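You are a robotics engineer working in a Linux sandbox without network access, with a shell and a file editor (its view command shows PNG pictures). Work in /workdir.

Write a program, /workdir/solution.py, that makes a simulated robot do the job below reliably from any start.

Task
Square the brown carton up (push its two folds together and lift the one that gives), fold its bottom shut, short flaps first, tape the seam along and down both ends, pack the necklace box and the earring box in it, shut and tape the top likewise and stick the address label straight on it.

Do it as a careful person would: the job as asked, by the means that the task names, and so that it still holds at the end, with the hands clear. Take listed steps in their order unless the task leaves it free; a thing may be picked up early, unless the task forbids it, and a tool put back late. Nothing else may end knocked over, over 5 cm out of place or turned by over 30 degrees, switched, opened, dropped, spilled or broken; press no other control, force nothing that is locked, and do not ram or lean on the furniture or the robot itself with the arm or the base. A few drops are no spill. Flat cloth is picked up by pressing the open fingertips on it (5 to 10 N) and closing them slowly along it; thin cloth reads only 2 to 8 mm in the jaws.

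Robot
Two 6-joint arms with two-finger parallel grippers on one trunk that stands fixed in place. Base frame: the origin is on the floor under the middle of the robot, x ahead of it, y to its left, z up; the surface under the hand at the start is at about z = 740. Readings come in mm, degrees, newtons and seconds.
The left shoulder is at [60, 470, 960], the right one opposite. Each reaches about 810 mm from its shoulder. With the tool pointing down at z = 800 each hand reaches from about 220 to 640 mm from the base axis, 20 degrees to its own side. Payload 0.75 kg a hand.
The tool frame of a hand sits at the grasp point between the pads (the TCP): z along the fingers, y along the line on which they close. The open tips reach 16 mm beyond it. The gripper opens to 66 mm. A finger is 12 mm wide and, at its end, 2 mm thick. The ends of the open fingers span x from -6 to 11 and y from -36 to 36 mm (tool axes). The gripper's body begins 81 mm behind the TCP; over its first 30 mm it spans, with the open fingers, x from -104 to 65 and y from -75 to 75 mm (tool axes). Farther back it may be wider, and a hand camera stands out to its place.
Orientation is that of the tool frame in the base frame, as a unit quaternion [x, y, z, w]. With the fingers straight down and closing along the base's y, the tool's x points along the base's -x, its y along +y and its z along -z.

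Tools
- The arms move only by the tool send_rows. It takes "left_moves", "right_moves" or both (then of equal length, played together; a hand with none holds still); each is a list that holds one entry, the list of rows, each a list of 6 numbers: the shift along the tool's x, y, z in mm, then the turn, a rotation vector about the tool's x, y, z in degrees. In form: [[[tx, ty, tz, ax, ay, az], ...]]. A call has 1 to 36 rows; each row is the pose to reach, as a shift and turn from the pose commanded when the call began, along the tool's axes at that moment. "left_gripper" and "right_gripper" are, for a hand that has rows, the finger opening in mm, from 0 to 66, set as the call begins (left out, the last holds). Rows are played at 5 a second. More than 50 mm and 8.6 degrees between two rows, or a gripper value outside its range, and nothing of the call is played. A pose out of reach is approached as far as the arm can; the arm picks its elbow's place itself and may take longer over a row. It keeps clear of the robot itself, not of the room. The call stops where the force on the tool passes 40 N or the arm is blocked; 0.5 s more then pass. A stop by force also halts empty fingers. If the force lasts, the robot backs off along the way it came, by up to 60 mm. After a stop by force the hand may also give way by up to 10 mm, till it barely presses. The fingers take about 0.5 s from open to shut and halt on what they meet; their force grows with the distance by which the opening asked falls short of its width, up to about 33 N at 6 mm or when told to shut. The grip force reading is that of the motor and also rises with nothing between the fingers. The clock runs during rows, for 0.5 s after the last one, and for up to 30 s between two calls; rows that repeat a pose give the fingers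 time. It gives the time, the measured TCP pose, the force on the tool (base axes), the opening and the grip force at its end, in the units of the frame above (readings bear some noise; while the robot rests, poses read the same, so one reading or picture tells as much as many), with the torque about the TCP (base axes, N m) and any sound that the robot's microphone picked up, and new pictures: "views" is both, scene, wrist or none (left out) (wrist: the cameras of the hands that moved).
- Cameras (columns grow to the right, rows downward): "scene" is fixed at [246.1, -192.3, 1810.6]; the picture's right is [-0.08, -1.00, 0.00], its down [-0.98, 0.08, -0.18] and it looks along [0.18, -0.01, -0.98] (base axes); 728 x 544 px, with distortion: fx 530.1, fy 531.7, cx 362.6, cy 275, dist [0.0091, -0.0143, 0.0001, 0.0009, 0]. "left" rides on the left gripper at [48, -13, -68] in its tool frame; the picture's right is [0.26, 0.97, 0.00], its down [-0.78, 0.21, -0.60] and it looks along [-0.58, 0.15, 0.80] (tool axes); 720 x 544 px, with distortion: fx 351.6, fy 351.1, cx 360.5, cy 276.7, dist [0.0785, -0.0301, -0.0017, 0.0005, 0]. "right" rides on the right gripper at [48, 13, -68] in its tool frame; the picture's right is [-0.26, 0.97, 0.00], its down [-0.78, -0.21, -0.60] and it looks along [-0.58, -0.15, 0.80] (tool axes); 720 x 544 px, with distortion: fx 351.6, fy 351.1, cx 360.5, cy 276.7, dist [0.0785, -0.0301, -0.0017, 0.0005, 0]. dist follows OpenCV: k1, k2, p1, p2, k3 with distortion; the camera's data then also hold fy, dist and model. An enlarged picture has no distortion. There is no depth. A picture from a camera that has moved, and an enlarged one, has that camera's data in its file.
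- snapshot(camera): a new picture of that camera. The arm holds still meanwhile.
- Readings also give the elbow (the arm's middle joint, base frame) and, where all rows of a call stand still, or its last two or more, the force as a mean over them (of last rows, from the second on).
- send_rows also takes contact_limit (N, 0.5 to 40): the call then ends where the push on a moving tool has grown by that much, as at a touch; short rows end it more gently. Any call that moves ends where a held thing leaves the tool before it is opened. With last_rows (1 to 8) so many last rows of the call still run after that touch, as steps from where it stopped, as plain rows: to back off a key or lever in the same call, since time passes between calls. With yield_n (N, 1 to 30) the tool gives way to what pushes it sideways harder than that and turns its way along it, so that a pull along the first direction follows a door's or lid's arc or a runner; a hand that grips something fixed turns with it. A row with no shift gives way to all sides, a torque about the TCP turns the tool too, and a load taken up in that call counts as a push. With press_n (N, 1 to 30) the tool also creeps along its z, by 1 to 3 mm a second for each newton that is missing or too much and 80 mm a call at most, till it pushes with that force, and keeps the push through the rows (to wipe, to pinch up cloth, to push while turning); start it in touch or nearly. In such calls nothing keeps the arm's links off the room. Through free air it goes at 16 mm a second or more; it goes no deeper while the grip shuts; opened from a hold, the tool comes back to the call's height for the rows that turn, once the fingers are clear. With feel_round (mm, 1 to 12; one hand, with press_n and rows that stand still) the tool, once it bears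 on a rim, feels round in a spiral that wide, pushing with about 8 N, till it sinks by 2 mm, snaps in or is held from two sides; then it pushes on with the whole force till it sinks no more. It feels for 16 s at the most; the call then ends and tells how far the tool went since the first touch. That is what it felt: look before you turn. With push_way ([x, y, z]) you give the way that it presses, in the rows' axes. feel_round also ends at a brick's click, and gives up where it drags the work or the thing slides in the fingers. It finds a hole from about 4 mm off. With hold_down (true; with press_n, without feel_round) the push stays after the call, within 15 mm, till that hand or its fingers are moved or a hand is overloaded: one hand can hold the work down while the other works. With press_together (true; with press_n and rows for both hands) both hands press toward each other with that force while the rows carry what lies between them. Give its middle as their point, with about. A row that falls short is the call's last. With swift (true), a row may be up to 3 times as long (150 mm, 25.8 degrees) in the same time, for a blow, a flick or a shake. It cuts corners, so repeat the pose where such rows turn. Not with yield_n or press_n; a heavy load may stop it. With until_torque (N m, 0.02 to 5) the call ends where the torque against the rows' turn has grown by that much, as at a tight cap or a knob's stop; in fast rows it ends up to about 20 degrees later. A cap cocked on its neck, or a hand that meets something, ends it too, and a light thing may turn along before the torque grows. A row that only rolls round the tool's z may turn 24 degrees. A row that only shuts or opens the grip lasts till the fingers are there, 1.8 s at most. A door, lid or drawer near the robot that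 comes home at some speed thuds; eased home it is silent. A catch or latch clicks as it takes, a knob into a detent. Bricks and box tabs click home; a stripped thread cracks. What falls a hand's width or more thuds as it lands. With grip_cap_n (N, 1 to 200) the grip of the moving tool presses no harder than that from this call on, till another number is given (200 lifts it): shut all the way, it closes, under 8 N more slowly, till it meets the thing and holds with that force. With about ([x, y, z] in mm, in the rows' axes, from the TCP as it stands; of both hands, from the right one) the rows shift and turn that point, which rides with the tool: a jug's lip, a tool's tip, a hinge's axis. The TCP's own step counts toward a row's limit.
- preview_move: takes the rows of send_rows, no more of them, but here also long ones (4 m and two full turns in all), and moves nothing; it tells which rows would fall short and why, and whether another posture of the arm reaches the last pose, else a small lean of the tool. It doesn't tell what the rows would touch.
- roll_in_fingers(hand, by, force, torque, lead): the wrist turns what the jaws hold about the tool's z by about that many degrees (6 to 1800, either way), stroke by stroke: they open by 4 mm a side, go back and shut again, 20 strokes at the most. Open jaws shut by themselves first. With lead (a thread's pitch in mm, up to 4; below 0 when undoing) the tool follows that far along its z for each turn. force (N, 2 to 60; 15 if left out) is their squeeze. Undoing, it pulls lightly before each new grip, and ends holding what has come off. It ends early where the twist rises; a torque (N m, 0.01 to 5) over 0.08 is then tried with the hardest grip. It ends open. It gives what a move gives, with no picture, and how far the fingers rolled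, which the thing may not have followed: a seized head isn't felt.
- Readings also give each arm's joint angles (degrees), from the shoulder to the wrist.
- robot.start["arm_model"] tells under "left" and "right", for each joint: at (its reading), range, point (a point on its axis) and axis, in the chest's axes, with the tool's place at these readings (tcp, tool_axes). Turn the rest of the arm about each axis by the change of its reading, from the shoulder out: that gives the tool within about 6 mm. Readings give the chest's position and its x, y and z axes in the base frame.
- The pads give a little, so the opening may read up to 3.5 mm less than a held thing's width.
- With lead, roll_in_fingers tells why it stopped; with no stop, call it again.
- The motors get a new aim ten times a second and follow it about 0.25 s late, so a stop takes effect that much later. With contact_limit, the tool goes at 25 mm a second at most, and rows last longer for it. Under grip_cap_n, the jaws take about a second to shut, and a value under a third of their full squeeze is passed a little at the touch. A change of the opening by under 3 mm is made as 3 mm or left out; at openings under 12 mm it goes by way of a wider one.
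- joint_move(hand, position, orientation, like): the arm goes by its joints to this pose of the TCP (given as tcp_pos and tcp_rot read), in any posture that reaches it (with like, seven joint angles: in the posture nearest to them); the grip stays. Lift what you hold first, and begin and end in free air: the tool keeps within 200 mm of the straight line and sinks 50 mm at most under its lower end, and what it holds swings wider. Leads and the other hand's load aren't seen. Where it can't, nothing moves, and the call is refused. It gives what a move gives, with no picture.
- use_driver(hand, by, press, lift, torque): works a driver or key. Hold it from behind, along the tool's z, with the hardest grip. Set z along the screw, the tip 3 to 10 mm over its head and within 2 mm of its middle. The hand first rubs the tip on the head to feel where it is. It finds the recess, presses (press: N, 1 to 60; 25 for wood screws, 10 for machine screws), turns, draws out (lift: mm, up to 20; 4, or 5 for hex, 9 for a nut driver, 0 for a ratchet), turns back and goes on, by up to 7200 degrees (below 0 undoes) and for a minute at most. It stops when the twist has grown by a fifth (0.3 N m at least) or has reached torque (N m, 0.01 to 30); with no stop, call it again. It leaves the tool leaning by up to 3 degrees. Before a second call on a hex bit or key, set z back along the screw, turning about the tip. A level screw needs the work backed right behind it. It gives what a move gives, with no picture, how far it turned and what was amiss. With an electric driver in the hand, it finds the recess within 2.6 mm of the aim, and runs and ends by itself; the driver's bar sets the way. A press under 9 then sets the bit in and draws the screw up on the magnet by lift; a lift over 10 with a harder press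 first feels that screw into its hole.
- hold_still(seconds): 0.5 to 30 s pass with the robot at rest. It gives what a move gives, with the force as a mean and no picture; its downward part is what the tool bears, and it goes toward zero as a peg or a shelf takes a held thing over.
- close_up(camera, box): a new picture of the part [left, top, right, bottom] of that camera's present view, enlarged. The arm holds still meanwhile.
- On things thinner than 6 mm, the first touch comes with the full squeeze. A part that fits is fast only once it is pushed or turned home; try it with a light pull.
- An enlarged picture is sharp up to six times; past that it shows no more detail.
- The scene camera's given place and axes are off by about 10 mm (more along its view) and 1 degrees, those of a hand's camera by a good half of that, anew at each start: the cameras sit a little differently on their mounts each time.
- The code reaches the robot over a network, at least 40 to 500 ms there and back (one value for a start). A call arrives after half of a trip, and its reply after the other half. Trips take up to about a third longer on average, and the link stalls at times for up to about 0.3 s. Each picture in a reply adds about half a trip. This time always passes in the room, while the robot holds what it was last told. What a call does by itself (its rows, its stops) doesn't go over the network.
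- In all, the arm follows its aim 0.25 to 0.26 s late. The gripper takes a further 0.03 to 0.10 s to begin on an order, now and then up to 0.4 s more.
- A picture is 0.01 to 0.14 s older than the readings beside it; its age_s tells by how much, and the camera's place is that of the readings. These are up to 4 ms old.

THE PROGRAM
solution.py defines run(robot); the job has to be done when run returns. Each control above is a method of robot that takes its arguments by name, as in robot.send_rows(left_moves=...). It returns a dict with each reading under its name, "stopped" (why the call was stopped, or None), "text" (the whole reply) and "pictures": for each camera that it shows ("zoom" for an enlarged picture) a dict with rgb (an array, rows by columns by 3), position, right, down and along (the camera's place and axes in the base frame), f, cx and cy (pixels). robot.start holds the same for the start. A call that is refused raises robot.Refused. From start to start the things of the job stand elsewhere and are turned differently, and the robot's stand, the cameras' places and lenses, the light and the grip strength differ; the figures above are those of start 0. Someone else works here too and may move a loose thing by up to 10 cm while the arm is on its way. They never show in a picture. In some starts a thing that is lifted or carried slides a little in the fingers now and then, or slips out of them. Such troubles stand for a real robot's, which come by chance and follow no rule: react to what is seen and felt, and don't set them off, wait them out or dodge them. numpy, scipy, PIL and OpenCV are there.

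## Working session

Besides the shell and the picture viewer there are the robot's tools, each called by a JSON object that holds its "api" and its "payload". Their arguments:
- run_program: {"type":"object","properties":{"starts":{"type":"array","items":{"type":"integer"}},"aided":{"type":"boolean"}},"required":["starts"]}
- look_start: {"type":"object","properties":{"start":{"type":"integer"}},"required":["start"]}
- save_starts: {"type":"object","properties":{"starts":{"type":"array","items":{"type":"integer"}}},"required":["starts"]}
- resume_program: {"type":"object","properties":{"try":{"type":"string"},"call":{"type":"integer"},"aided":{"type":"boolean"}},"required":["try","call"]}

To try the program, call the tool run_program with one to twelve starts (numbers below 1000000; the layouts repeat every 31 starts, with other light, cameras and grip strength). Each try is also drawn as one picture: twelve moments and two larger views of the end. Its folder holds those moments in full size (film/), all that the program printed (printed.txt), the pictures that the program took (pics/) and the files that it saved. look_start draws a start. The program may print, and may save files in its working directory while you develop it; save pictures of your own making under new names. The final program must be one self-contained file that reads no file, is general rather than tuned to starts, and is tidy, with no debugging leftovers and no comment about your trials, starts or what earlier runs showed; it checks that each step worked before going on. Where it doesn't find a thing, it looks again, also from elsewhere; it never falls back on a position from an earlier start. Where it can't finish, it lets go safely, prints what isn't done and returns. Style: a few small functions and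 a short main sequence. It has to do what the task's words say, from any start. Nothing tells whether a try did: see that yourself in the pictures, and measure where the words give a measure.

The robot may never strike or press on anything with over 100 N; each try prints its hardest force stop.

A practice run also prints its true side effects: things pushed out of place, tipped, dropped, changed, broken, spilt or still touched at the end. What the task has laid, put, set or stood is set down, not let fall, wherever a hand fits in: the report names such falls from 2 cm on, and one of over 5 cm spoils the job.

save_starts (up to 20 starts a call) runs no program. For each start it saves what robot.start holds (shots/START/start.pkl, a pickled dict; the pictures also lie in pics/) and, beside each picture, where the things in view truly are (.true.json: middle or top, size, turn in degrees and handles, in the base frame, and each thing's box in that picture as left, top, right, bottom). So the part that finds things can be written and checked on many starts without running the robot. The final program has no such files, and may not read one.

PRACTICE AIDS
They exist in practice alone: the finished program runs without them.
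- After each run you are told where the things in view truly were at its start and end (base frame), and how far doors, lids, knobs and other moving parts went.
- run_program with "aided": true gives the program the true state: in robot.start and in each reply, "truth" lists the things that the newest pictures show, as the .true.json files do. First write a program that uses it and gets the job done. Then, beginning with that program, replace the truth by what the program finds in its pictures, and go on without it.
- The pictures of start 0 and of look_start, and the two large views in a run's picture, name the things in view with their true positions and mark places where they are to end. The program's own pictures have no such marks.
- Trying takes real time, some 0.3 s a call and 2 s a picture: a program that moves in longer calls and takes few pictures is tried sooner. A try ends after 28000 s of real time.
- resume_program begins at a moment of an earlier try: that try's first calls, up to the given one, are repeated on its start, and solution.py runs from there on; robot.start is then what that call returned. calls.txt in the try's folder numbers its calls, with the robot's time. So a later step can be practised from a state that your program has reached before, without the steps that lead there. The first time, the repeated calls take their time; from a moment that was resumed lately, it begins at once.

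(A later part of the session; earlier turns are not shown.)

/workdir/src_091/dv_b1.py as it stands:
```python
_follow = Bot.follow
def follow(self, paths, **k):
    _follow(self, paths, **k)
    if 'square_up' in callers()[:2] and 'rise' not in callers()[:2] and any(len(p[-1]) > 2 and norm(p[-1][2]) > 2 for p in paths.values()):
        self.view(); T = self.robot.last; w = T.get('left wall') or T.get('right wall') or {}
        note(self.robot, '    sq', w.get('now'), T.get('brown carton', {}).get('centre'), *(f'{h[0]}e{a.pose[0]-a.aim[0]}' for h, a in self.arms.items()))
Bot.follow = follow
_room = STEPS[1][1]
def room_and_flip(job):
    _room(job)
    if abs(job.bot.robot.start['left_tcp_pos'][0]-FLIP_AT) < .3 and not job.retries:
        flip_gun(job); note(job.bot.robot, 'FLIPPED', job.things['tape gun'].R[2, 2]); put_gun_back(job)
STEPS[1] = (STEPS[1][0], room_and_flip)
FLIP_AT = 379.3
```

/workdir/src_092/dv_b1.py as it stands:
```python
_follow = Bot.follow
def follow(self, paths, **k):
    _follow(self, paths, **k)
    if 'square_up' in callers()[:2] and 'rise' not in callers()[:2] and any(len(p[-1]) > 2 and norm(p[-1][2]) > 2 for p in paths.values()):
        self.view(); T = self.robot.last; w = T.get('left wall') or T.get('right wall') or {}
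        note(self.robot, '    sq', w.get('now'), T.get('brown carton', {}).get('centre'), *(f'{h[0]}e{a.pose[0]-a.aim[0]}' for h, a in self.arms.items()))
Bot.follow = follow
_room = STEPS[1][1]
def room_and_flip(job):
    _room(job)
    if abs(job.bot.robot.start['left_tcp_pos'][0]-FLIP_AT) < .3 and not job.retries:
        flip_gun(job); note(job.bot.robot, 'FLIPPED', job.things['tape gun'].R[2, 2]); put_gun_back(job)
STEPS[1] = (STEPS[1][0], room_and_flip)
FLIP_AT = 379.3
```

```bash
cd /workdir; cat src/s2_robot.py src/s3_room.py
```

```text
# ---------------------------------------------------------------- moving and looking

class Arm:
    """An arm in true poses: its readings and commands are corrected for joint offsets, sag and friction."""

    def __init__(self, hand):
        self.hand, self.command = hand, None
        self.offsets, self.mount, self.bias, self.way, self.load = np.zeros((5, 6))
        self.held, self.busy, self.felt = None, False, 0

    def read(self, reply):
        hand = self.hand
        self.told = np.array(reply[hand + '_tcp_pos']), Rotation.from_quat(reply[hand + '_tcp_rot']).as_matrix()
        coarse = np.delete(np.array(reply[hand + '_joint angles'], float), 2)
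        fine = inverse(hand, self.told, coarse)
        self.q = (fine if fine is not None and np.abs(fine - coarse).max() < 1 else coarse) + self.offsets
        self.opening = reply[hand + '_opening']

    @property
    def pose(self):
        return forward(self.hand, self.q)

    @property
    def aim(self):
        return forward(self.hand, self.goal)

    def cargo(self):
        """What it holds, as boxes in the tool's frame."""
        return self.held.boxes() if self.held else []

    def stand(self):
        """Stop pushing against the friction in shoulder and elbow, which reads as a force on the tool."""
        self.way[1:3] = 0

    def order(self, q, load=np.zeros(6)):
        """Make q the goal and give the pose to command for it."""
        self.way = np.clip(self.way + (q - self.goal) / .15, -1, 1)
        self.goal, self.load = q, load
        if self.held:
            load = load + wrench(-Z * self.held.weight, self.aim[1] @ self.held.at(*self.held.middle))
        return forward(self.hand, q - self.offsets + joint_lag(self.hand, q, self.way, load) + self.bias)


class Bot:
    """Both arms, the cameras and the microphone."""

    def __init__(self, robot):
        self.robot, self.sounds, self.scene_error, self.whole_views = robot, [], np.zeros(6), {}
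        self.arms = {hand: Arm(hand) for hand in SIDE}
        self.left, self.right = self.arms.values()
        for arm in self.arms.values():
            arm.read(robot.start)

    def call(self, control, **arguments):
        try:
            reply = getattr(self.robot, control)(**arguments)
        except self.robot.Refused as refusal:
            raise NoWay(f'{control} was refused: {refusal}') from None
        if 'left_tcp_pos' in reply:
            for arm in self.arms.values():
                arm.read(reply)
        self.sounds += (reply.get('heard') or '').replace(',', ' ').split()
        return reply

    def jump(self, hand, q=None):
        """Go to q by the joints, or stay. Afterwards the commanded pose is known."""
        arm = self.arms[hand]
        arm.goal, arm.bias = arm.q, np.zeros(6)
        q = arm.q if q is None else q
        p, R = arm.command = arm.order(q)
        try:
            self.call('joint_move', hand=hand, position=p.tolist(), like=np.insert(q - arm.offsets, 2, 0).tolist(),
                      orientation=Rotation.from_matrix(R).as_quat().tolist())
        except NoWay:
            arm.goal, arm.command = arm.q, arm.told

    def play(self, commands, grips=None, **options):
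        """Send commanded poses, a list for each hand that moves, in rows that the robot accepts."""
        rows = {hand: [self.arms[hand].command] for hand in commands}
        for step in zip(*commands.values()):
            pairs = [(row[-1], pose) for row, pose in zip(rows.values(), step)]
            parts = 1 + int(max(max(norm(a[0] - b[0]) / 48, angle_between(a[1], b[1]) / 8.2) for a, b in pairs))
            for row, (a, b) in zip(rows.values(), pairs):
                row += [between(a, b, (k + 1) / parts) for k in range(parts)]
        for first in range(1, max(map(len, rows.values()), default=0), 36):
            arguments = {hand + '_gripper': opening for hand, opening in (grips or {}).items()}
            for hand, row in rows.items():
                (p0, R0), poses = self.arms[hand].command, row[first:first + 36]
                arguments[hand + '_moves'] = [[[*R0.T @ (p - p0), *np.degrees(turn_between(R0, R))] for p, R in poses]]
            try:
                stop = self.call('send_rows', **arguments, **options)['stopped']
            except NoWay as refusal:
                stop = str(refusal)
            if stop:
                for hand in SIDE:
                    self.jump(hand)
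                raise (Dropped if 'left the tool' in stop else Trouble)(stop.split(';')[0])
            for hand, row in rows.items():
                self.arms[hand].command = row[first:first + 36][-1]

    def follow(self, paths, speed=20, turn=5):
        """Move straight through poses, at so many mm and degrees a row. A pose's third part is its expected load."""
        last = {hand: (*self.arms[hand].aim, self.arms[hand].load, self.arms[hand].goal) for hand in paths}
        steps = {hand: [] for hand in paths}
        for stage in zip(*paths.values()):
            pairs = [(last[hand], (*pose, np.zeros(6))[:3]) for hand, pose in zip(paths, stage)]
            parts = max(max(norm(a[0] - b[0]) / speed, angle_between(a[1], b[1]) / turn, norm(a[2] - b[2]) / 2)
                        for a, b in pairs)
            for hand, (a, b) in zip(paths, pairs):
                q = a[3]
                for t in np.linspace(0, 1, int(parts) + 2)[1:]:
                    q = inverse(hand, between(a, b, t), q)
                    if q is None or (q < LOWEST).any() or (q > HIGHEST).any():
                        raise NoWay(f'the {hand} hand does not reach {b[0].round()}')
                    steps[hand].append((q, a[2] + (b[2] - a[2]) * t))
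                last[hand] = (*b, q)
        self.play({hand: [self.arms[hand].order(*step) for step in way] for hand, way in steps.items()})

    def go(self, hand, *poses, **pace):
        self.follow({hand: poses}, **pace)

    def swing(self, goals, grips=None):
        """Move each hand's joints evenly to its goal."""
        rows = 1
        for hand, q in goals.items():
            poses = [forward(hand, step) for step in np.linspace(self.arms[hand].goal, q, 13)]
            rows = max(rows, *(12 * max(norm(a[0] - b[0]) / 34, angle_between(a[1], b[1]) / 6.5)
                               for a, b in zip(poses, poses[1:])))
        ways = {hand: [*np.linspace(self.arms[hand].goal, q, int(rows) + 2)[1:], q] for hand, q in goals.items()}
        self.play({hand: [self.arms[hand].order(q) for q in way] for hand, way in ways.items()}, grips)

    def grip(self, hand, opening, force=200):
        arm = self.arms[hand]
        self.play({hand: [arm.command] * 2}, {hand: opening}, **({'grip_cap_n': force} if opening < arm.opening else {}))

    def wait(self, seconds):
        self.call('hold_still', seconds=seconds)

    def settle(self, hand, within=1.2):
        """In free air, take out what the joints still lack of their goal."""
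        arm = self.arms[hand]
        for _ in range(3):
            miss = arm.goal - arm.q
            if norm(arm.aim[0] - arm.pose[0]) < within and np.abs(miss).max() < .6:
                return
            large = np.abs(miss) > .06
            arm.bias = arm.bias + np.where(large & (miss * arm.way > 0), miss * .9, 0)
            arm.way = np.where(large, np.sign(miss), arm.way)
            self.play({hand: [arm.order(arm.goal, arm.load)] * 2})

    def feel_table(self, hand, pose):
        """Lower a hand onto the table, which it ought to touch in the pose, and note by how much that is off."""
        arm, last = self.arms[hand], np.inf
        for height in range(8, -17, -4):
            self.go(hand, shifted(pose, Z * height), speed=4)
            arm.felt = arm.pose[0][2] - pose[0][2]
            if last - arm.felt < 1.5:
                return self.go(hand, shifted(pose, Z * (arm.felt + 8)), speed=6)
            last = arm.felt
        raise Trouble('the table is not felt')

    def view(self, camera='scene', box=None):
        if box is None:
            picture = self.call('snapshot', camera=camera)['pictures'][camera]
        else:
            picture = self.call('close_up', camera=camera, box=[int(v) for v in box])['pictures']['zoom']
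        arm = self.arms.get(camera)
        view = View(picture, camera, arm and arm.q - arm.offsets)
        view.eye = view.corrected(*((arm.offsets, arm.mount) if arm else (None, self.scene_error)))
        view.arms = {hand: (arm.q, arm.opening) for hand, arm in self.arms.items()}
        if box is None:
            self.whole_views[camera] = view
        return view


class View:
    """A picture, freed of distortion, and its camera. The eye is the camera's true place and axes."""

    def __init__(self, picture, camera, q):
        self.camera, self.q = camera, q
        self.K = np.array([[picture['f'], 0, picture['cx']], [0, picture.get('fy', picture['f']), picture['cy']], Z])
        self.rgb = cv2.undistort(picture['rgb'], self.K, np.array(picture.get('dist', np.zeros(5)), float))
        self.size = np.array(self.rgb.shape[1::-1])
        axes = Rotation.from_matrix(np.column_stack([picture[k] for k in ('right', 'down', 'along')])).as_matrix()
        self.eye = self.told = np.array(picture['position'], float), axes

    def corrected(self, offsets, mount):
        place, axes = self.told
        if self.q is None:
            return place + mount[:3], Rotation.from_rotvec(np.radians(mount[3:])).as_matrix() @ axes
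        (p0, R0), (p1, R1) = forward(self.camera, self.q), forward(self.camera, self.q + offsets)
        return p1 + R1 @ (R0.T @ (place - p0) + mount[:3]), R1 @ rx(mount[3]) @ ry(mount[4]) @ R0.T @ axes

    def pixels(self, points, eye=None):
        place, axes = eye or self.eye
        seen = (np.asarray(points, float) - place) @ axes @ self.K.T
        return np.clip(seen[..., :2] / np.maximum(seen[..., 2:], 1e-3), -1e4, 1e4)

    def rays(self, pixels, eye=None):
        return np.column_stack([pixels, np.ones(len(pixels))]) @ np.linalg.inv(self.K).T @ (eye or self.eye)[1].T

    def on_plane(self, pixels, point, normal=Z, eye=None):
        place, rays = (eye or self.eye)[0], self.rays(pixels, eye)
        return place + rays * ((point - place) @ normal / (rays @ normal))[:, None]

    def sample(self, points, image=None):
        """The picture, or a map of its size, at a grid of points in the room."""
        return cv2.remap(self.rgb if image is None else image, self.pixels(points).astype(np.float32), None, cv2.INTER_LINEAR)

    def box_round(self, points):
        uv = self.pixels(points)
        return np.r_[np.clip(uv.min(0), 0, self.size - 40), np.clip(uv.max(0), 40, self.size)]


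# ---------------------------------------------------------------- keeping clear of things

class Box:
    def __init__(self, centre, R, size):
        self.centre, self.R, self.half = np.asarray(centre, float), R, np.asarray(size, float) / 2

    @property
    def yaw(self):
        return heading(self.R[:, 0])

    def at(self, x, y, z):
        return self.centre + self.R @ [x, y, z]

    def but(self, **changes):
        new = copy.copy(self)
        vars(new).update(changes)
        return new

    def moved(self, p, R):
        return self.but(centre=p + R @ self.centre, R=R @ self.R)

    def seen_from(self, p, R):
        return self.moved(-R.T @ p, R.T)

    def grown(self, by):
        return self.but(half=self.half + by)

    def spots(self, shares):
        return self.centre + (shares * self.half) @ self.R.T

    def skin(self, step=1e3):
        """Points on its surface; without a step, its corners."""
        grid = np.stack(np.meshgrid(*[np.linspace(-1, 1, int(2 * h / step) + 2) for h in self.half]), -1).reshape(-1, 3)
        return self.spots(grid[np.abs(grid).max(1) > .999])


def span(low, high):
    return Box(np.add(low, high) / 2, np.eye(3), np.abs(np.subtract(high, low)))


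def rod(a, b, width):
    return Box((a + b) / 2, frame(b - a, np.array([.1, .2, 1])), (width, width, norm(b - a)))


def gaps(points, boxes, radii=0):
    """How far balls round the points keep from each box."""
    local = points @ np.hstack([box.R for box in boxes]) - np.concatenate([box.centre @ box.R for box in boxes])
    beyond = (np.abs(local) - np.concatenate([box.half for box in boxes])).reshape(len(points), -1, 3)
    outside = np.maximum(beyond, 0)
    depth = np.minimum(np.maximum(np.maximum(beyond[..., 0], beyond[..., 1]), beyond[..., 2]), 0)
    return (np.sqrt(np.einsum('ijk,ijk->ij', outside, outside)) + depth - np.reshape(radii, (-1, 1))).min(0)


PLATFORM = span((-400, -650, 633), (175, 650, 835))
GRIPPER = [span((-22, -75, -103), (22, 75, -81)), span((-104, -22, -111), (-22, 22, -96)),
           span((-125, -22, -145), (-22, 22, -111)), span((22, -24, -92), (65, 24, -66)),
           span((-32, -32, -200), (32, 32, -103))]
GRIPPER_SKIN = np.vstack([box.skin(14) for box in GRIPPER])
FINGER = np.linspace(np.linspace([(-1, 0, 16), (-1, 2, 16)], [(9, 0, 16), (9, 2, 16)], 3),
                     np.linspace([(-34, 4, -62), (-34, 33, -62)], [(31, 4, -62), (31, 33, -62)], 3), 8).reshape(-1, 3)
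SWEEP = np.array([10, 9, 7, 3.5, 3.5, 2.5])


def arm_boxes(hand, q, opening):
    p, R, _, points = chain(hand, q)
    w = opening / 2
    fingers = [span((-34, -w - 33, -81), (31, w + 33, -25)), span((-17, -w - 17, -25), (20, w + 17, 16))]
    return [box.moved(p, R) for box in GRIPPER + fingers] + [rod(*points[2:4], 76), rod(*points[1:3], 80)]


def clearances(hand, q, opening, room, load=None, touching=False):
    """How far the arm and its load keep from each box. Touching, the fingertips may go somewhat into them."""
    p, R, _, points = chain(hand, q)
    finger = FINGER + Y * opening / 2
    slack = -18 * np.clip((finger[:, 2] + 50) / 66, 0, 1) * touching
    hard = GRIPPER_SKIN if load is None else np.vstack([GRIPPER_SKIN, load])
    links = np.vstack([np.linspace(points[3], points[2], 9), np.linspace(points[2], points[1], 7)[1:5]])
    balls = np.vstack([p + np.vstack([finger, finger * [1, -1, 1], hard]) @ R.T, links])
    return gaps(balls, room, np.r_[slack, slack, np.zeros(len(hard)), np.full(len(links), 42)])


def trace(hand, poses, q):
    """Joint angles through the poses, from q on, or None where the arm can't follow smoothly."""
    way = []
    for last, pose in zip(poses[:1] + poses, poses):
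        parts = 1 + int(angle_between(last[1], pose[1]) / 15)
        for k in range(1, parts + 1):
            new = inverse(hand, pose if k == parts else between(last, pose, k / parts), q)
            if joint_margin(new) < 2 or new[4] * np.sign(q[4]) < 12 or np.abs(new - q).max() > 60:
                return None
            q = new
        way.append(q)
    return way


class Plan:
    """Of the options (key: poses) for a hand, the one that leaves most room. Rooms: one for all poses, or one each."""

    def __init__(self, hand, options, opening, rooms, load=None, bar=-25, cost=lambda *key: 0):
        self.hand, self.opening, self.score, self.joints = hand, opening, bar, None
        for key, poses in options.items():
            for first in postures(hand, *poses[0][:2]):
                way = trace(hand, poses, first)
                score = self.rate(way, rooms if isinstance(rooms[0], list) else [rooms] * len(poses), load, cost(*key))
                if score > self.score:
                    self.score, self.key, self.poses, self.joints = score, key, poses, way
        if self.joints is None:
            raise NoWay(f'the {hand} hand has no room to work')

    def rate(self, way, rooms, load, cost):
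        if way is None:
            return -np.inf
        cost += max(lack(joint_margin(q), 20) * .6 + lack(abs(q[4]), 25) * .5 + lack(q[2], 40) * .5 for q in way)
        cost += .03 * np.abs(np.diff(way, axis=0)).sum() + .02 * abs(way[0][3])
        score = 30 - cost
        for q, room in list(zip(way, rooms))[::-1]:
            if score > self.score:
                score = min(score, clearances(self.hand, q, self.opening, room, load, True).min() - cost)
        return score

    def boxes(self):
        return [box for q in self.joints for box in arm_boxes(self.hand, q, self.opening)]


def route(hand, a, b, opening, room, load=None):
    """Joint angles to pass on a free way from a to b."""
    ends = [(q, clearances(hand, q, opening, room, load) - 3) for q in (a, b)]

    def free(u, v):
        for t in sorted(np.linspace(0, 1, int(np.abs(v - u) @ SWEEP / 30) + 2)[1:], key=lambda t: abs(t - .6)):
            q = u + (v - u) * t
            need = np.minimum(25, np.minimum(*(gap + np.abs(q - end) @ SWEEP * .04 for end, gap in ends)))
            if (clearances(hand, q, opening, room, load) < need).any():
                return False
        return True

    def raised(q, by):
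        up = inverse(hand, shifted(forward(hand, q), by * Z), q)
        if joint_margin(up) > 2 and np.abs(up - q).max() < 60:
            return up
        return np.clip(q - [0, by / 8, 0, 0, 0, 0], LOWEST + 2, HIGHEST - 2)

    for via in [[]] + [[raised(q, by) for q in qs] for by in (60, 130, 220) for qs in ((a,), (b,), (a, b))]:
        if all(free(u, v) for u, v in zip([a] + via, via + [b])):
            return via + [b]
    way = random_route(a, b, free)
    if way is None:
        raise NoWay(f'the {hand} arm has no free way')
    short = []
    while len(way) > 1:
        way = way[next(i for i in range(len(way) - 1, 0, -1) if i == 1 or free(way[0], way[i])):]
        short.append(way[0])
    return short


def random_route(a, b, free):
    """Grow trees of free steps from both ends till they meet."""
    rng, trees = np.random.default_rng(0), ([[a]], [[b]])

    def nearest(tree, q):
        return min(tree, key=lambda way: np.abs(way[-1] - q) @ SWEEP)

    for k in range(1500):
        aim = a + (b - a) * rng.random() + rng.normal([0, -15, 0, 0, 0, 0], [25, 25, 25, 40, 35, 40])
        aim = np.clip(aim, LOWEST + 3, HIGHEST - 3)
        way = nearest(trees[k % 2], aim)
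        step = aim - way[-1]
        q = way[-1] + step * min(1, rng.choice([60, 200, 500]) / (np.abs(step) @ SWEEP))
        if free(way[-1], q):
            trees[k % 2].append(way + [q])
            rest = nearest(trees[1 - k % 2], q)
            if free(q, rest[-1]):
                return (way + [q] + rest[::-1])[::1 - 2 * (k % 2)]
    return None


def bulk(arm):
    """An arm and what it holds, as boxes in the room."""
    return arm_boxes(arm.hand, arm.goal, arm.opening) + [box.moved(*arm.aim) for box in arm.cargo()]


def skin(boxes, step=20):
    return np.vstack([box.skin(step) for box in boxes])


def travel(bot, hand, q, room, opening=None):
    """Take an arm to q, clear of the room and of the other arm."""
    arm, room = bot.arms[hand], room + bulk(bot.arms[other(hand)])
    load, opening = (skin(arm.cargo()), None) if arm.held else (None, opening)
    for via in route(hand, arm.goal, q, arm.opening if opening is None else opening, room, load):
        bot.swing({hand: via}, None if opening is None else {hand: opening})
    if np.abs(arm.q - q).max() > 12:
        bot.jump(hand, q)


def rise(bot, hands, height):
    """Lift hands straight up, or also toward their shoulders as far as their reach asks."""
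    def above(arm):
        home = unit((shoulder(arm.hand) - arm.aim[0]) * [1, 1, 0])
        poses = [shifted(arm.aim, Z * height + home * back) for back in range(0, 96, 12)]
        return next((pose for pose in poses if joint_margin(inverse(arm.hand, pose, arm.goal)) > 4), arm.aim)

    bot.follow({hand: [above(bot.arms[hand])] for hand in hands}, speed=12)
```

```bash
cd /workdir; cat src/s5_vision.py src/s6_things.py
```

```text
# ---------------------------------------------------------------- fitting a thing's sketch to pictures

DIRECTIONS = 12
COLOURS = ['ribbed', 'teal', 'pink', 'red', 'white', 'brown']
CUBE_EDGES = np.array([[np.roll([(-1, a, b), (1, a, b)], k, 1) for a in (-1, 1) for b in (-1, 1)] for k in range(3)])


def ramp(value, low, high):
    return np.clip((value - low) / (high - low), 0, 1)


def colour_maps(rgb):
    """For each pixel, from 0 to 1, how well it has each of the colours."""
    image = cv2.GaussianBlur(rgb.astype(np.float32), (0, 0), 1) + 4
    top = image.max(2)
    r, g, b = np.moveaxis(image, 2, 0) / top
    grey = ramp(np.minimum(np.minimum(r, g), b), .62, .76)
    pink = ramp(r + b - 2 * g, .03, .1) * ramp(r - b, -.1, -.03) * ramp(b, .5, .6) * ramp(top, 90, 130)
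    maps = {'teal': ramp(g - r, .1, .25) * ramp(g, .72, .82), 'pink': pink, 'white': grey * ramp(top, 130, 180) * (1 - pink),
            'red': ramp(r - g, .45, .55) * ramp(g - b, .22, .14),
            'brown': ramp(r - b, .17, .27) * ramp(g - b, .05, .11) * ramp(r - g, .5, .4)}
    bleached = .6 * ramp(image.min(2), 235, 250)
    return {colour: np.maximum(share, bleached) for colour, share in maps.items()}


def edge_maps(rgb):
    """For each pixel, from 0 to 1, how clearly an edge runs there in each direction; last, a ribbed edge of card."""
    r, g, b = np.moveaxis(np.log(cv2.GaussianBlur(rgb.astype(np.float32), (0, 0), .8) + 15), 2, 0)
    image = cv2.merge([(r + g + b) / 3, 2 * (r - g), 1.5 * (g - b)])
    across, down = (cv2.Sobel(image, cv2.CV_32F, i, 1 - i, scale=1 / 8) for i in (1, 0))
    x, y = np.meshgrid(*[np.arange(-7, 8)] * 2)
    maps = []
    for angle in np.arange(DIRECTIONS) * 180 / DIRECTIONS:
        c, s = float(cos(angle)), float(sin(angle))
        kernel = np.exp(-(x * c + y * s) ** 2 / 24 - (y * c - x * s) ** 2 / .5)
        kernel = np.where(kernel > .13, kernel, 0)[np.ix_(kernel.max(1) > .13, kernel.max(0) > .13)]
        slope = cv2.filter2D(cv2.addWeighted(down, c, across, -s, 0), -1, kernel / kernel.sum())
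        maps.append(np.sqrt(cv2.transform(slope * slope, np.ones((1, 3)))))
    strongest = cv2.dilate(reduce(np.maximum, maps), np.ones((5, 5))) + .006
    ribbed = ramp(np.sqrt(np.abs(cv2.cornerMinEigenVal(r, 7))), .04, .18)
    return [(strength / strongest) ** 2 for strength in maps] + [ribbed]


def covered(view, boxes=()):
    """Mask of the pixels that the arms and these boxes take, or that show nothing."""
    shapes = [box.skin(60) for box in boxes]
    for hand, (q, opening) in view.arms.items():
        p, R = forward(hand, q)
        shapes += [p + (FINGER + Y * opening / 2) * [1.05, side, 1] @ R.T for side in (1, -1)]
        if hand != view.camera:
            parts = arm_boxes(hand, q, opening)
            shapes += [box.grown(8).skin(60) for box in parts[:5]] + [box.grown(22).skin(60) for box in parts[7:]]
    mask = (view.rgb.max(2) == 0).astype(np.uint8)
    for points in shapes:
        points = points[(points - view.eye[0]) @ view.eye[1][:, 2] > 8]
        if len(points) > 2:
            cv2.fillConvexPoly(mask, cv2.convexHull(view.pixels(points).astype(np.int32)), 1)
    mask[[0, -1]] = mask[:, [0, -1]] = 1
    return cv2.dilate(mask, np.ones((9, 9))) > 0


class Evidence:
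    """A view as maps that speak for (above 0) or against (below 0) an edge or a colour at each pixel."""

    def __init__(self, view, hiding=()):
        self.view, self.open, self.stacks = view, ~covered(view, hiding), {}
        colours = colour_maps(view.rgb)
        self.edges = [(edges * 150).astype(np.uint8) for edges in edge_maps(view.rgb)]
        self.colours = [((200 * colours[colour] - 100) * self.open).astype(np.int8) for colour in COLOURS[1:]]

    def maps(self, slack):
        """All maps in hundredths, with their edges widened by so many pixels."""
        if slack not in self.stacks:
            if len(self.stacks) > 2:
                del self.stacks[next(iter(self.stacks))]
            wide = [cv2.dilate(edges, np.ones((2 * slack + 1,) * 2)) for edges in self.edges]
            usual = [max(30, int(cv2.mean(edges, self.open.view(np.uint8))[0]) * (slack > 0)) for edges in wide]
            wide = [cv2.subtract(edges, level, dtype=cv2.CV_8S) * self.open for edges, level in zip(wide, usual)]
            self.stacks[slack] = np.array(wide + self.colours).ravel()
        return self.stacks[slack]

    def seen_from(self, p, R):
        """The same, with its camera given in another frame."""
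        new = copy.copy(self)
        new.view = copy.copy(self.view)
        new.view.eye = R.T @ (self.view.eye[0] - p), R.T @ self.view.eye[1]
        return new


class Sketch:
    """A thing's look: solids that may hide its other parts, its edges, and patches (points, colour, weight)."""

    def __init__(self, solids, lines, patches, step=6):
        starts, ends = np.array(lines, float).transpose(1, 0, 2)
        lengths = np.linalg.norm(ends - starts, axis=1)
        counts = 1 + (lengths / step).astype(int)
        line = np.repeat(np.arange(len(counts)), counts)
        ways = ((ends - starts) / lengths[:, None])[line]
        along = np.concatenate([np.arange(.5, count) for count in counts]) * (lengths / counts)[line]
        rows = [np.c_[starts[line] + ways * along[:, None], ways, np.tile([-1, 1], (len(line), 1))]]
        rows = np.vstack(rows + [np.c_[points, np.tile([0, 0, 0, COLOURS.index(colour), weight * len(line) / len(points)], (len(points), 1))]
                                 for points, colour, weight in patches])
        self.solids, self.points, self.ways = solids, rows[:, :3], rows[:, 3:6]
        self.colours, self.weights = rows[:, 6].astype(int), rows[:, 7]

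    def moved(self, p, R):
        new = copy.copy(self)
        new.points, new.ways, new.solids = p + self.points @ R.T, self.ways @ R.T, [box.moved(p, R) for box in self.solids]
        return new

    def marks(self, view, place, most=9999):
        """The points that face the view with the thing at a place (x, y, yaw): where, their map and their weight."""
        R, origin = rz(place[2]), np.r_[place[:2], 0]
        keep = np.linspace(0, len(self.points) - 1, min(most, len(self.points))).astype(int)
        keep = keep[in_sight((view.eye[0] - origin) @ R, self.points[keep], self.solids)]
        points = origin + self.points[keep] @ R.T
        run = view.pixels(points + self.ways[keep] @ R.T) - view.pixels(points)
        direction = np.round(heading(run.T) * DIRECTIONS / 180).astype(int) % DIRECTIONS
        weights = self.weights[keep]
        return points, np.where(self.colours[keep] < 0, direction, DIRECTIONS + self.colours[keep]), weights


def box_lines(box):
    return box.spots(CUBE_EDGES[box.half > 2.5].reshape(-1, 2, 3)).tolist()


def ring(points):
    return list(zip(points, np.roll(points, 1, 0)))


def rectangle(x0, x1, y0, y1, z):
    return ring([(x0, y0, z), (x1, y0, z), (x1, y1, z), (x0, y1, z)])


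def circle(x, y, z, radius, count=36):
    return np.array([(x + radius * cos(a), y + radius * sin(a), z) for a in np.arange(count) * 360 / count])


def area(x0, x1, y0, y1, z, step=10):
    return np.array([(x, y, z) for x in np.linspace(x0, x1, int((x1 - x0) / step) + 2)
                     for y in np.linspace(y0, y1, int((y1 - y0) / step) + 2)])


def in_sight(eye, points, solids):
    free = np.ones(len(points), bool)
    for box in solids:
        start = box.R.T @ (points - box.centre).T
        way = (box.R.T @ (eye - box.centre))[:, None] - start + 1e-9
        middle, half = -start / way, np.abs(np.maximum(box.half - .3, .01)[:, None] / way)
        free &= np.maximum((middle - half).max(0), 0) > (middle + half).min(0)
    return free


def agreement(evidence, sketch, place, shifts=np.zeros((1, 2)), slack=0, most=9999):
    """For each shift of the place, the sum of what a view says for the sketch; and the weight of all that faces it."""
    view = evidence.view
    points, kinds, weights = sketch.marks(view, place, most)
    if not len(points):
        return np.zeros(len(shifts)), 1
    lens = view.eye[1] @ view.K.T
    seen, moves = ((points - view.eye[0]) @ lens).astype(np.float32), (shifts @ lens[:2]).astype(np.float32)
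    u, v, depth = (seen[:, k] + moves[:, k, None] for k in range(3))
    (width, height), depth = view.size, np.maximum(depth, 1)
    u, v = (np.clip(w / depth + .5, 0, size - 1).astype(np.int32) for w, size in ((u, width), (v, height)))
    maps = evidence.maps(min(int(slack * view.K[0, 0] / norm(view.eye[0] - points.mean(0))), 8))
    return maps[(kinds * height + v) * width + u] @ weights / 100, np.abs(weights).sum() + 1e-9


def scan(evidences, sketch, place, reach, turn, step, turn_step, most=9999):
    """Scores on a grid of places round the given one, best first."""
    def grid(half, step):
        return np.arange(-int(half / step), int(half / step) + 1) * step

    shifts = np.array([(x, y) for x in grid(reach[0], step) for y in grid(reach[1], step)], float)
    rows = []
    for yaw in place[2] + grid(turn, turn_step):
        sums = [agreement(e, sketch, (*place[:2], yaw), shifts, step * .7, most) for e in evidences]
        score = sum(total for total, _ in sums) / sum(weight for _, weight in sums)
        rows.append(np.column_stack([place[:2] + shifts, np.full(len(shifts), yaw), score]))
    rows = np.vstack(rows)
    return rows[np.argsort(-rows[:, 3])]


def locate(evidences, sketch, place, reach, turn, step=5):
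    """The place (x, y, yaw) within reach and turn of the given one where the sketch fits best, or is near and as good."""
    def worth(row):
        return row[..., 3] - .04 * ramp(np.linalg.norm(row[..., :2] - place[:2], axis=-1), 12, 30)

    per_mm = np.degrees(1 / np.abs(sketch.points[:, :2] - sketch.points[:, :2].mean(0)).max()) * 1.3
    rows = scan(evidences, sketch, np.array(place, float), np.broadcast_to(reach, 2), turn, step, step * per_mm, 360)
    found = [np.array(place, float)]
    while len(rows) and len(found) < 5:
        found.append(rows[worth(rows).argmax()])
        rows = rows[np.abs(rows[:, :3] - found[-1][:3]) @ [1, 1, 1 / per_mm] > 3 * step]
    for half, fine in ((step, step / 3.5), (step / 3.4, .4)):
        found = [scan(evidences, sketch, row[:3], (half, half), min(turn, half * per_mm), fine, fine * per_mm)[0] for row in found]
    return max(found, key=worth)[:3]


def judge(evidences, sketch, place):
    """How well what is seen of the sketch fits, and what share of it is seen."""
    said, seen, whole = np.zeros(3)
    for evidence in evidences:
        total, weight = agreement(evidence, sketch, place, slack=2)
        points, _, weights = sketch.marks(evidence.view, place)
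        u, v = np.clip(evidence.view.pixels(points) + .5, 0, evidence.view.size - 1).astype(int).T
        said, seen, whole = said + total[0], seen + np.abs(weights) @ evidence.open[v, u], whole + weight
    return said / max(seen, 1e-9), seen / whole * len(evidences)


# ---------------------------------------------------------------- the things of the job

LONG, WIDE, TALL, FLAP, CARD = 210, 150, 101, 75, 3.5
TOP, END = (TALL + CARD) / 2, LONG / 2 + CARD
SHORT_FLAPS, LONG_FLAPS = (0, 2), (1, 3)
ROLLER = np.array([141.5, -48.5, 0])


class Thing(Box):
    """Something with a level x axis. Its parts, as boxes, and its look are given in its own frame."""
    weight, middle = 0, (0, 0, 0)

    @property
    def place(self):
        return np.r_[self.centre[:2], self.yaw]

    def placed(self, place, lift=0):
        return self.but(centre=np.r_[place[:2], self.centre[2] + lift], R=rz(place[2] - self.yaw) @ self.R)

    def boxes(self):
        return [part.moved(self.centre, self.R) for part in self.parts()]

    def sketch(self, *focus):
        home = self.placed((0, 0, 0))
        return self.look(*focus).moved(home.centre, home.R)

    def shaped(self, evidences):
        """The same, in the shape that fits the views best."""
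        return self

    def variants(self):
        """The ways that it may lie after a mishap."""
        return [self]


class Item(Thing):
    """A small box to be packed, with its x along its length."""

    def __init__(self, name, size, colour):
        super().__init__((0, 0, TABLE + size[2] / 2), np.eye(3), size)
        self.name, self.colour = name, colour

    def parts(self):
        return [span(-self.half, self.half)]

    def look(self):
        a, b, c = self.half - [5, 5, 0]
        lines = box_lines(self.parts()[0]) + rectangle(-a, a, -b, b, c)
        sides = span(-self.half * [1, 1, .5], self.half * [1, 1, .5]).skin(14)
        sides = sides[(np.abs(sides) > self.half - .1).sum(1) == 1]
        return Sketch(self.parts(), lines, [(area(-a, a, -b, b, c), self.colour, .6), (sides, self.colour, .4)], 4)

    def variants(self):
        a, b, c = sorted(2 * self.half, reverse=True)
        return [Item(self.name, size, self.colour).placed(self.place) for size in ((a, b, c), (a, c, b))]


class Label(Thing):
    name = 'label'

    def __init__(self, centre, R):
        super().__init__(centre, R, (90, 60, 0))

    def parts(self):
        return [span(-self.half, self.half)]

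    def look(self):
        return Sketch([], rectangle(-45, 45, -30, 30, 0), [(area(-42, 42, -27, 27, 0), 'white', .5)], 4)


class Feeder(Thing):
    """The label feeder, with its origin in the middle of the label and its x from the label's free end inward."""
    name = 'label feeder'

    def __init__(self):
        super().__init__((0, 0, TABLE + 75), np.eye(3), (190, 120, 0))

    def parts(self):
        """Its body, and a margin round the label's free end, which a touch would pull off."""
        return [span((-21, -60, -75), (97, 60, 0)), span((-45, -30, -4), (-21, 30, 0)).grown(8)]

    def look(self):
        body = span((-12, -60, -75), (97, 60, -1))
        rim = np.vstack([area(0, 90, y, y + 16, 0) for y in (-54, 38)] + [area(54, 90, -30, 30, 0)])
        return Sketch([body], box_lines(body) + rectangle(-45, 45, -30, 30, 0) * 2,
                      [(area(-10, 40, -25, 25, 0), 'white', .2), (rim, 'white', -.2)], 4)


class Gun(Thing):
    """The tape gun on its side, with its x from the handle to the roller."""
    name, weight, middle = 'tape gun', 4.5, (10, 0, 0)

    def __init__(self):
        super().__init__((0, 0, TABLE + 29), np.eye(3), (307, 125, 58))

    @property
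    def upside_down(self):
        return self.R[2, 2] < -.9

    def parts(self):
        return [span((-153, -30, -17), (-27, -6, 17)), span((-14, -44, -29), (92, 61, 29)), span((90, -60, -29), (153, -20, 29))]

    def look(self):
        handle = span((-153, -30, -15), (-27, -6, 15))
        roll = [Box((39, 8.8, 1), rz(turn), (90, 52, 48)) for turn in (0, 60, 120)]
        rims = [(39, 8.8, 25, 52.5), (39, 8.8, -23, 52.5), (39, 8.8, 25, 36), (*ROLLER[:2], 25, 12, 12), (*ROLLER[:2], -25, 12, 12)]
        faces = [(-90 + x, -18 + 12 * cos(a), 15 * sin(a)) for x in range(-55, 56, 10) for a in (0, 90, 180, 270)]
        plate = [(x, y, -28) for x, y in ((-36, -32), (98, -43), (141, -53), (147, -43), (70, 26), (-36, 22))]
        sketch = Sketch([handle, span((-36, -36, -28), (76, 22, -26))] + roll,
                        box_lines(handle) + ring(plate) + [line for rim in rims for line in ring(circle(*rim))],
                        [(np.array(faces), 'red', .3), (np.vstack([circle(39, 8.8, z, 26) for z in (25, -23)]), 'red', .3)], 4)
        return sketch.moved(Z * 2, ry(4)) if self.upside_down else sketch

    def variants(self):
        return [Gun().but(R=rx(roll)).placed(self.place) for roll in (0, 180)]


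class Carton(Thing):
    """x runs along the seam and z out of the end that is in work. Sides 0 and 2 are the short walls, at +x and -x.

    shear is the angle between the walls; upper and lower are the flaps' angles at +z and -z, 0 when open, 90 when shut.
    """
    name = 'carton'

    def __init__(self):
        super().__init__((0, 0, 0), rx(90), (LONG, WIDE, TALL + 2 * FLAP))
        self.upper, self.lower, self.shear = (0, 0, 0, 0), (0, 0, 0, 0), 2

    @property
    def lying(self):
        return abs(self.R[2, 1]) > .7

    @property
    def shut(self):
        return min(self.upper[1::2]) > 75

    def folded(self, sides, angle):
        return self.but(upper=tuple(angle if side in sides else old for side, old in enumerate(self.upper)))

    def turned_over(self):
        return self.but(R=rz(self.yaw), upper=(0,) * 4, lower=(90,) * 4).resting()

    def variants(self):
        if self.lower[0]:
            return [self, self.but(upper=(50,) * 4)]
        lying, standing = (self.but(R=rz(self.yaw) @ rx(roll)).resting() for roll in (90, 0))
        if min(self.upper) > 70:
            return [standing, self.but(R=rz(self.yaw) @ rx(-90)).resting(), self.turned_over(), lying, standing.folded(LONG_FLAPS, 30)]
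        if self.lying:
            return [lying.but(shear=shear).resting() for shear in (2, 25, 50, 75, 95)] + [standing.but(shear=90)]
        return [standing, standing.but(upper=(50,) * 4), lying]

    def resting(self):
        """The same, on the table."""
        lowest = min(box.centre[2] - np.abs(box.R[2]) @ box.half for box in self.boxes())
        return self.placed(self.place, TABLE - lowest)

    def wall(self, side):
        """A wall's middle, its axes with x outward, and its width, in the carton's frame."""
        short, lean = side in SHORT_FLAPS, self.shear - 90
        axes = rz(90 * side + lean * short)
        inner = rz(90 * side) @ X * LONG / 2 if short else rz(90 * side + lean) @ X * WIDE / 2
        return inner + axes[:, 0] * CARD / 2, axes, WIDE if short else LONG

    def flap(self, side, angle, end=1):
        """A flap's hinge and its axes, x outward and z toward its free edge, in the carton's frame."""
        middle, axes, _ = self.wall(side)
        return middle + Z * end * (TALL / 2 - CARD * (side in SHORT_FLAPS)), axes @ rx(90 - 90 * end) @ ry(-angle)

    def on_flap(self, side, angle, out, along, up):
        hinge, axes = self.flap(side, angle)
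        return self.at(*hinge + axes @ [out, along, up])

    def plate(self, side, angle, end=1):
        hinge, axes = self.flap(side, angle, end)
        return Box(hinge + axes[:, 2] * FLAP / 2, axes, (CARD, self.wall(side)[2] - 6, FLAP))

    def parts(self):
        walls = [Box(*self.wall(side)[:2], (CARD, self.wall(side)[2], TALL - 2 * CARD * (side in SHORT_FLAPS))) for side in range(4)]
        return walls + [self.plate(side, angle, end) for end, angles in ((1, self.upper), (-1, self.lower))
                        for side, angle in enumerate(angles) if angle is not None]

    def look(self, side=None):
        """The whole carton, or one of its upper flaps."""
        parts = self.parts()
        shown = parts if side is None else [self.plate(side, self.upper[side])]
        spots, rim = np.array(list(itertools.product((-1, 1), (-.6, .6), (-.5, .5)))), np.linspace((0, -1, 1), (0, 1, 1), 20)
        return Sketch(parts, [line for box in shown for line in box_lines(box)],
                      [(np.vstack([box.spots(spots) for box in shown]), 'brown', .25),
                       (np.vstack([box.spots(rim) for box in shown[-8:]]), 'ribbed', .25 if side is None else .6)], 7)

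    def racked(self, shear):
        """The same at another shear. Lying, its highest wall stays over where it was."""
        shift = self.R[:, 0] * WIDE / 2 * (cos(self.shear) - cos(shear)) * self.lying
        return self.moved(shift, np.eye(3)).but(shear=shear).resting()

    def shaped(self, evidences):
        shears = np.minimum(self.shear + np.arange(-12, 13, 2), 135) if self.lying else np.arange(81, 99, 1.5)
        cartons = [self.racked(shear) for shear in np.unique(np.where(shears < 20, 2, shears))]
        rows = [scan(evidences, each.sketch(), each.place, (6, 6), 0, 1.5, 1)[0] for each in cartons]
        carton, row = max(zip(cartons, rows), key=lambda pair: pair[1][3])
        carton = carton.placed(row[:3])
        for side in () if self.lying else LONG_FLAPS if self.shut else range(4):
            def worth(angle):
                sketch = carton.folded([side], angle).sketch(side)
                said = sum(agreement(evidence, sketch, carton.place)[0][0] for evidence in evidences)
                return said / sketch.weights.sum() - .14 * ramp(abs(angle - self.upper[side]), 3, 14)

            angles = np.clip(self.upper[side] + np.arange(-48, 49, 3), -45, 130 if side in SHORT_FLAPS else 92)
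            carton = carton.folded([side], max(set(angles), key=worth))
        return carton


def score(evidences, thing):
    sketch = thing.sketch()
    sums = [agreement(evidence, sketch, thing.place) for evidence in evidences]
    return sum(total[0] for total, _ in sums) / sum(weight for _, weight in sums)


def fit(evidences, guess, reach, turn):
    """The thing near the guess, in place and shape, that fits the views best."""
    rough = guess.placed(locate(evidences, guess.sketch(), guess.place, reach, turn))
    thing = rough.shaped(evidences)
    if thing is rough:
        return thing
    again = thing.placed(locate(evidences, thing.sketch(), thing.place, 25, 4))
    if norm(again.place[:2] - thing.place[:2]) > 3:
        again = again.but(upper=guess.upper).shaped(evidences)
        again = again.placed(locate(evidences, again.sketch(), again.place, 5, 3))
    return again
```

```bash
cd /workdir; cat lg; ls runs | tail -15; W=220 ./lg 094_start24 120 200 xxx | head -100
```

```text
#!/bin/sh
# ./lg RUN FROMCALL TOCALL [grep -v pattern]
awk -v a=$2 -v b=$3 '$1>=a && $1<=b' /workdir/runs/$1/log.txt | grep -v "${4:-   plan }" | sed -e 's/  */ /g' -e 's/\[ /[/g' -e 's/\. / /g' -e 's/\.\]/]/g' -e 's/\.0\b//g' -e 's/, /,/g' -e 's/ shear [0-9]*\/None//' -e 's/tilt 90 //' -e 's/engage</e</; s/leave</l</; s/ carton / /' -e 's/^\([0-9]*\) [0-9]*s/\1/' | cut -c1-${W:-150}
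093_start26
093_start3
093_start7
094_start10
094_start12
094_start14
094_start17
094_start18
094_start19
094_start20
094_start24
094_start26
094_start28
094_start29
094_start6
120 sq 31 (8,16) 27.6 [426,-117,744] give 0 felt -1.6 -0.1 le[1 -2 2.4] re[1 -2.3 1.3]
136 F16 l<square_up [410 -91 -82] q0.52 s2.5 rlsrls err [-0.8 -7.9 -0.2] yaw -1.2 tilt 0 flaps [0,0,0,0]/[-,0,-,-]
136 SQUARE_UP
136 plan square_up l -1 (12,)
136 plan square_up r 24 ()
141 F17 e<square_up [411 -91 -82] q0.52 s2.1 rls err [-1.1 -7.2 -0.3] yaw -1.1 tilt 0 shear 32/32.2 flaps [0,0,0,0]/[1,0,0,0]
159 F18 l<square_up [388 -1 -90] q0.54 s2.6 rls err [0.5 -7.8 -0.2] yaw -1.1 tilt 0 flaps [0,0,0,0]/[-,-,-,-]
159 SQUARE_UP
159 plan square_up l -8 (0,)
159 plan square_up r 23 ()
165 F19 e<square_up [388 -1 -90] q0.56 s2 rls err [-0.7 -7.4 0.4] yaw -1.4 tilt 0 shear 34/33.4 flaps [0,0,0,0]/[1,0,0,0]
168 TROUBLE Trouble('stopped in row 11 (left hand): the force on the tool passed its limit at 40 N (the readings are from after the stop)') ['square_carton:2304','square_up:1671','<genexpr>:1671','opens:1634','follow:321
171 views 75 {'brown carton': ([388,69,742],-89,0),'necklace box': ([402,208,762],90,18),'earring box': ([417,301,757],-179,0)}
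171 RECOVER
183 F20 find<recover [389 -1 -90] q0.49 s2.6 rls err [1.2 -6.7 -0.2] yaw -1.3 tilt 0 flaps [0,0,0,0]/[-,-,-,-]
185 F21 find<recover tape g [492 -580 -1] q0.71 s0.5 ls no truth
187 F22 find<find_item neckla [406 207 0] q0.90 s2 rs err [4.2 -6.4 0 ]
187 packed necklace box False (array([-213.6,-29.3,-12.1]),-90,0)
189 F23 find<find_item earrin [422 294 91] q0.69 s2 rs err [4.6 -7.4 -0.3]
189 packed earring box False (array([-301.7,-27.3,-26.7]),1,0)
189 SQUARE_UP
189 plan square_up l -8 (0,)
189 plan square_up r 23 ()
195 F24 e<square_up [389 -1 -90] q0.53 s2 rls err [-0.1 -6.7 -0.7] yaw -1.3 tilt 0 shear 33/33.4 flaps [0,0,0,0]/[1,0,0,0]
198 TROUBLE Trouble('stopped in row 12 (left hand): the force on the tool passed its limit at 40 N (the readings are from after the stop)') ['square_carton:2304','square_up:1671','<genexpr>:1671','opens:1634','follow:321
```

```bash
cd /workdir; W=220 ./lg 094_start24 60 125 xxx | head -60; cat src/dv_b1.py; ls runs/094_start24 runs/094_start24/film | head -40
```

```text
63 F9 search<survey [433 -87 -69] q0.49 s2.4 rls err [0.5 -7.4 -0.2] yaw -1.2 tilt 0 flaps [0,0,0,0]/[-,-,-,-]
63 edges 241 343
63 == 1 make room
63 DRAG_GUN
63 plan drag_gun r 27 (1,0)
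67 F10 e<drag_gun tape g [468 -471 4] q0.68 s2.7 rls err [-7.8 -6.4 0.4]
79 F11 find<release_gun tape g [492 -581 2] q0.67 s2.7 rls err [-8.4 -6.4 1.2]
80 == 2 square the up
80 DRAG_FLAT
80 plan drag_flat l 13 (-150,30,75,-90)
80 plan drag_flat r 23 (110,30,90,90)
85 F12 e<drag_flat [433 -88 -69] q0.48 s1.2 rls err [-0.7 -8.1 -0.3] yaw -1.2 tilt 0 shear 2/2 flaps [0,0,0,0]/[-,0,0,0]
95 F13 l<drag_flat [437 -196 -79] q0.51 s2.4 rls err [-2.9 -7.1 -0.2] yaw -0.2 tilt 0 flaps [0,0,0,0]/[-,-,-,-]
95 SQUARE_UP
95 plan square_up l 11 (0,)
95 plan square_up r 20 ()
100 F14 e<square_up [438 -196 -80] q0.51 s2 rls err [-2.4 -7.9 -0.1] yaw -0.7 tilt 0 shear 2/2 flaps [0,0,0,0]/[0,0,0,0]
118 sq 15 (4,16) 7 [425,-117,748] give -0.2 felt -1.6 -0.1 le[0.2 -1.5 1.7] re[0.6 -1.1 2.9]
120 sq 31 (8,16) 27.6 [426,-117,744] give 0 felt -1.6 -0.1 le[1 -2 2.4] re[1 -2.3 1.3]
_lift = lift_fold
def lift_fold(bot, left, right, angles, *a):
    _lift(bot, left, right, angles, *a)
    if angles[-1] in (15, 31):
        bot.view(); T = bot.robot.last; w = T.get('left wall') or T.get('right wall') or {}
        note(bot.robot, '    sq', angles[-1], a, w.get('now'), T.get('brown carton', {}).get('centre'), 'give %.1f' % (norm(bot.left.pose[0] - bot.right.pose[0]) - norm(bot.left.aim[0] - bot.right.aim[0])),
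             'felt %.1f %.1f' % (bot.left.felt, bot.right.felt), *(f'{h[0]}e{a.pose[0]-a.aim[0]}' for h, a in bot.arms.items()))
_call = Bot.call
def call(self, control, **k):
    r = _call(self, control, **k)
    if control == 'send_rows':
        for h in SIDE:
            f = norm(r.get(h + '_wrist_force', 0))
            if f > 29: note(self.robot, '    force', h, round(f), 'J3', round(self.arms[h].q[2]), [c for c in callers() if c not in ('play', 'follow', 'go', 'roll', 'call')][:2])
    return r
Bot.call = call
runs/094_start24:
calls.txt
cps.pkl
film
film.png
fits.pkl
log.txt
pics
printed.txt
solution.py
views.pkl

runs/094_start24/film:
00_0s.png
01_49s.png
02_76s.png
03_101s.png
04_134s.png
05_172s.png
06_235s.png
07_287s.png
08_408s.png
09_534s.png
10_569s.png
11_611s.png
```

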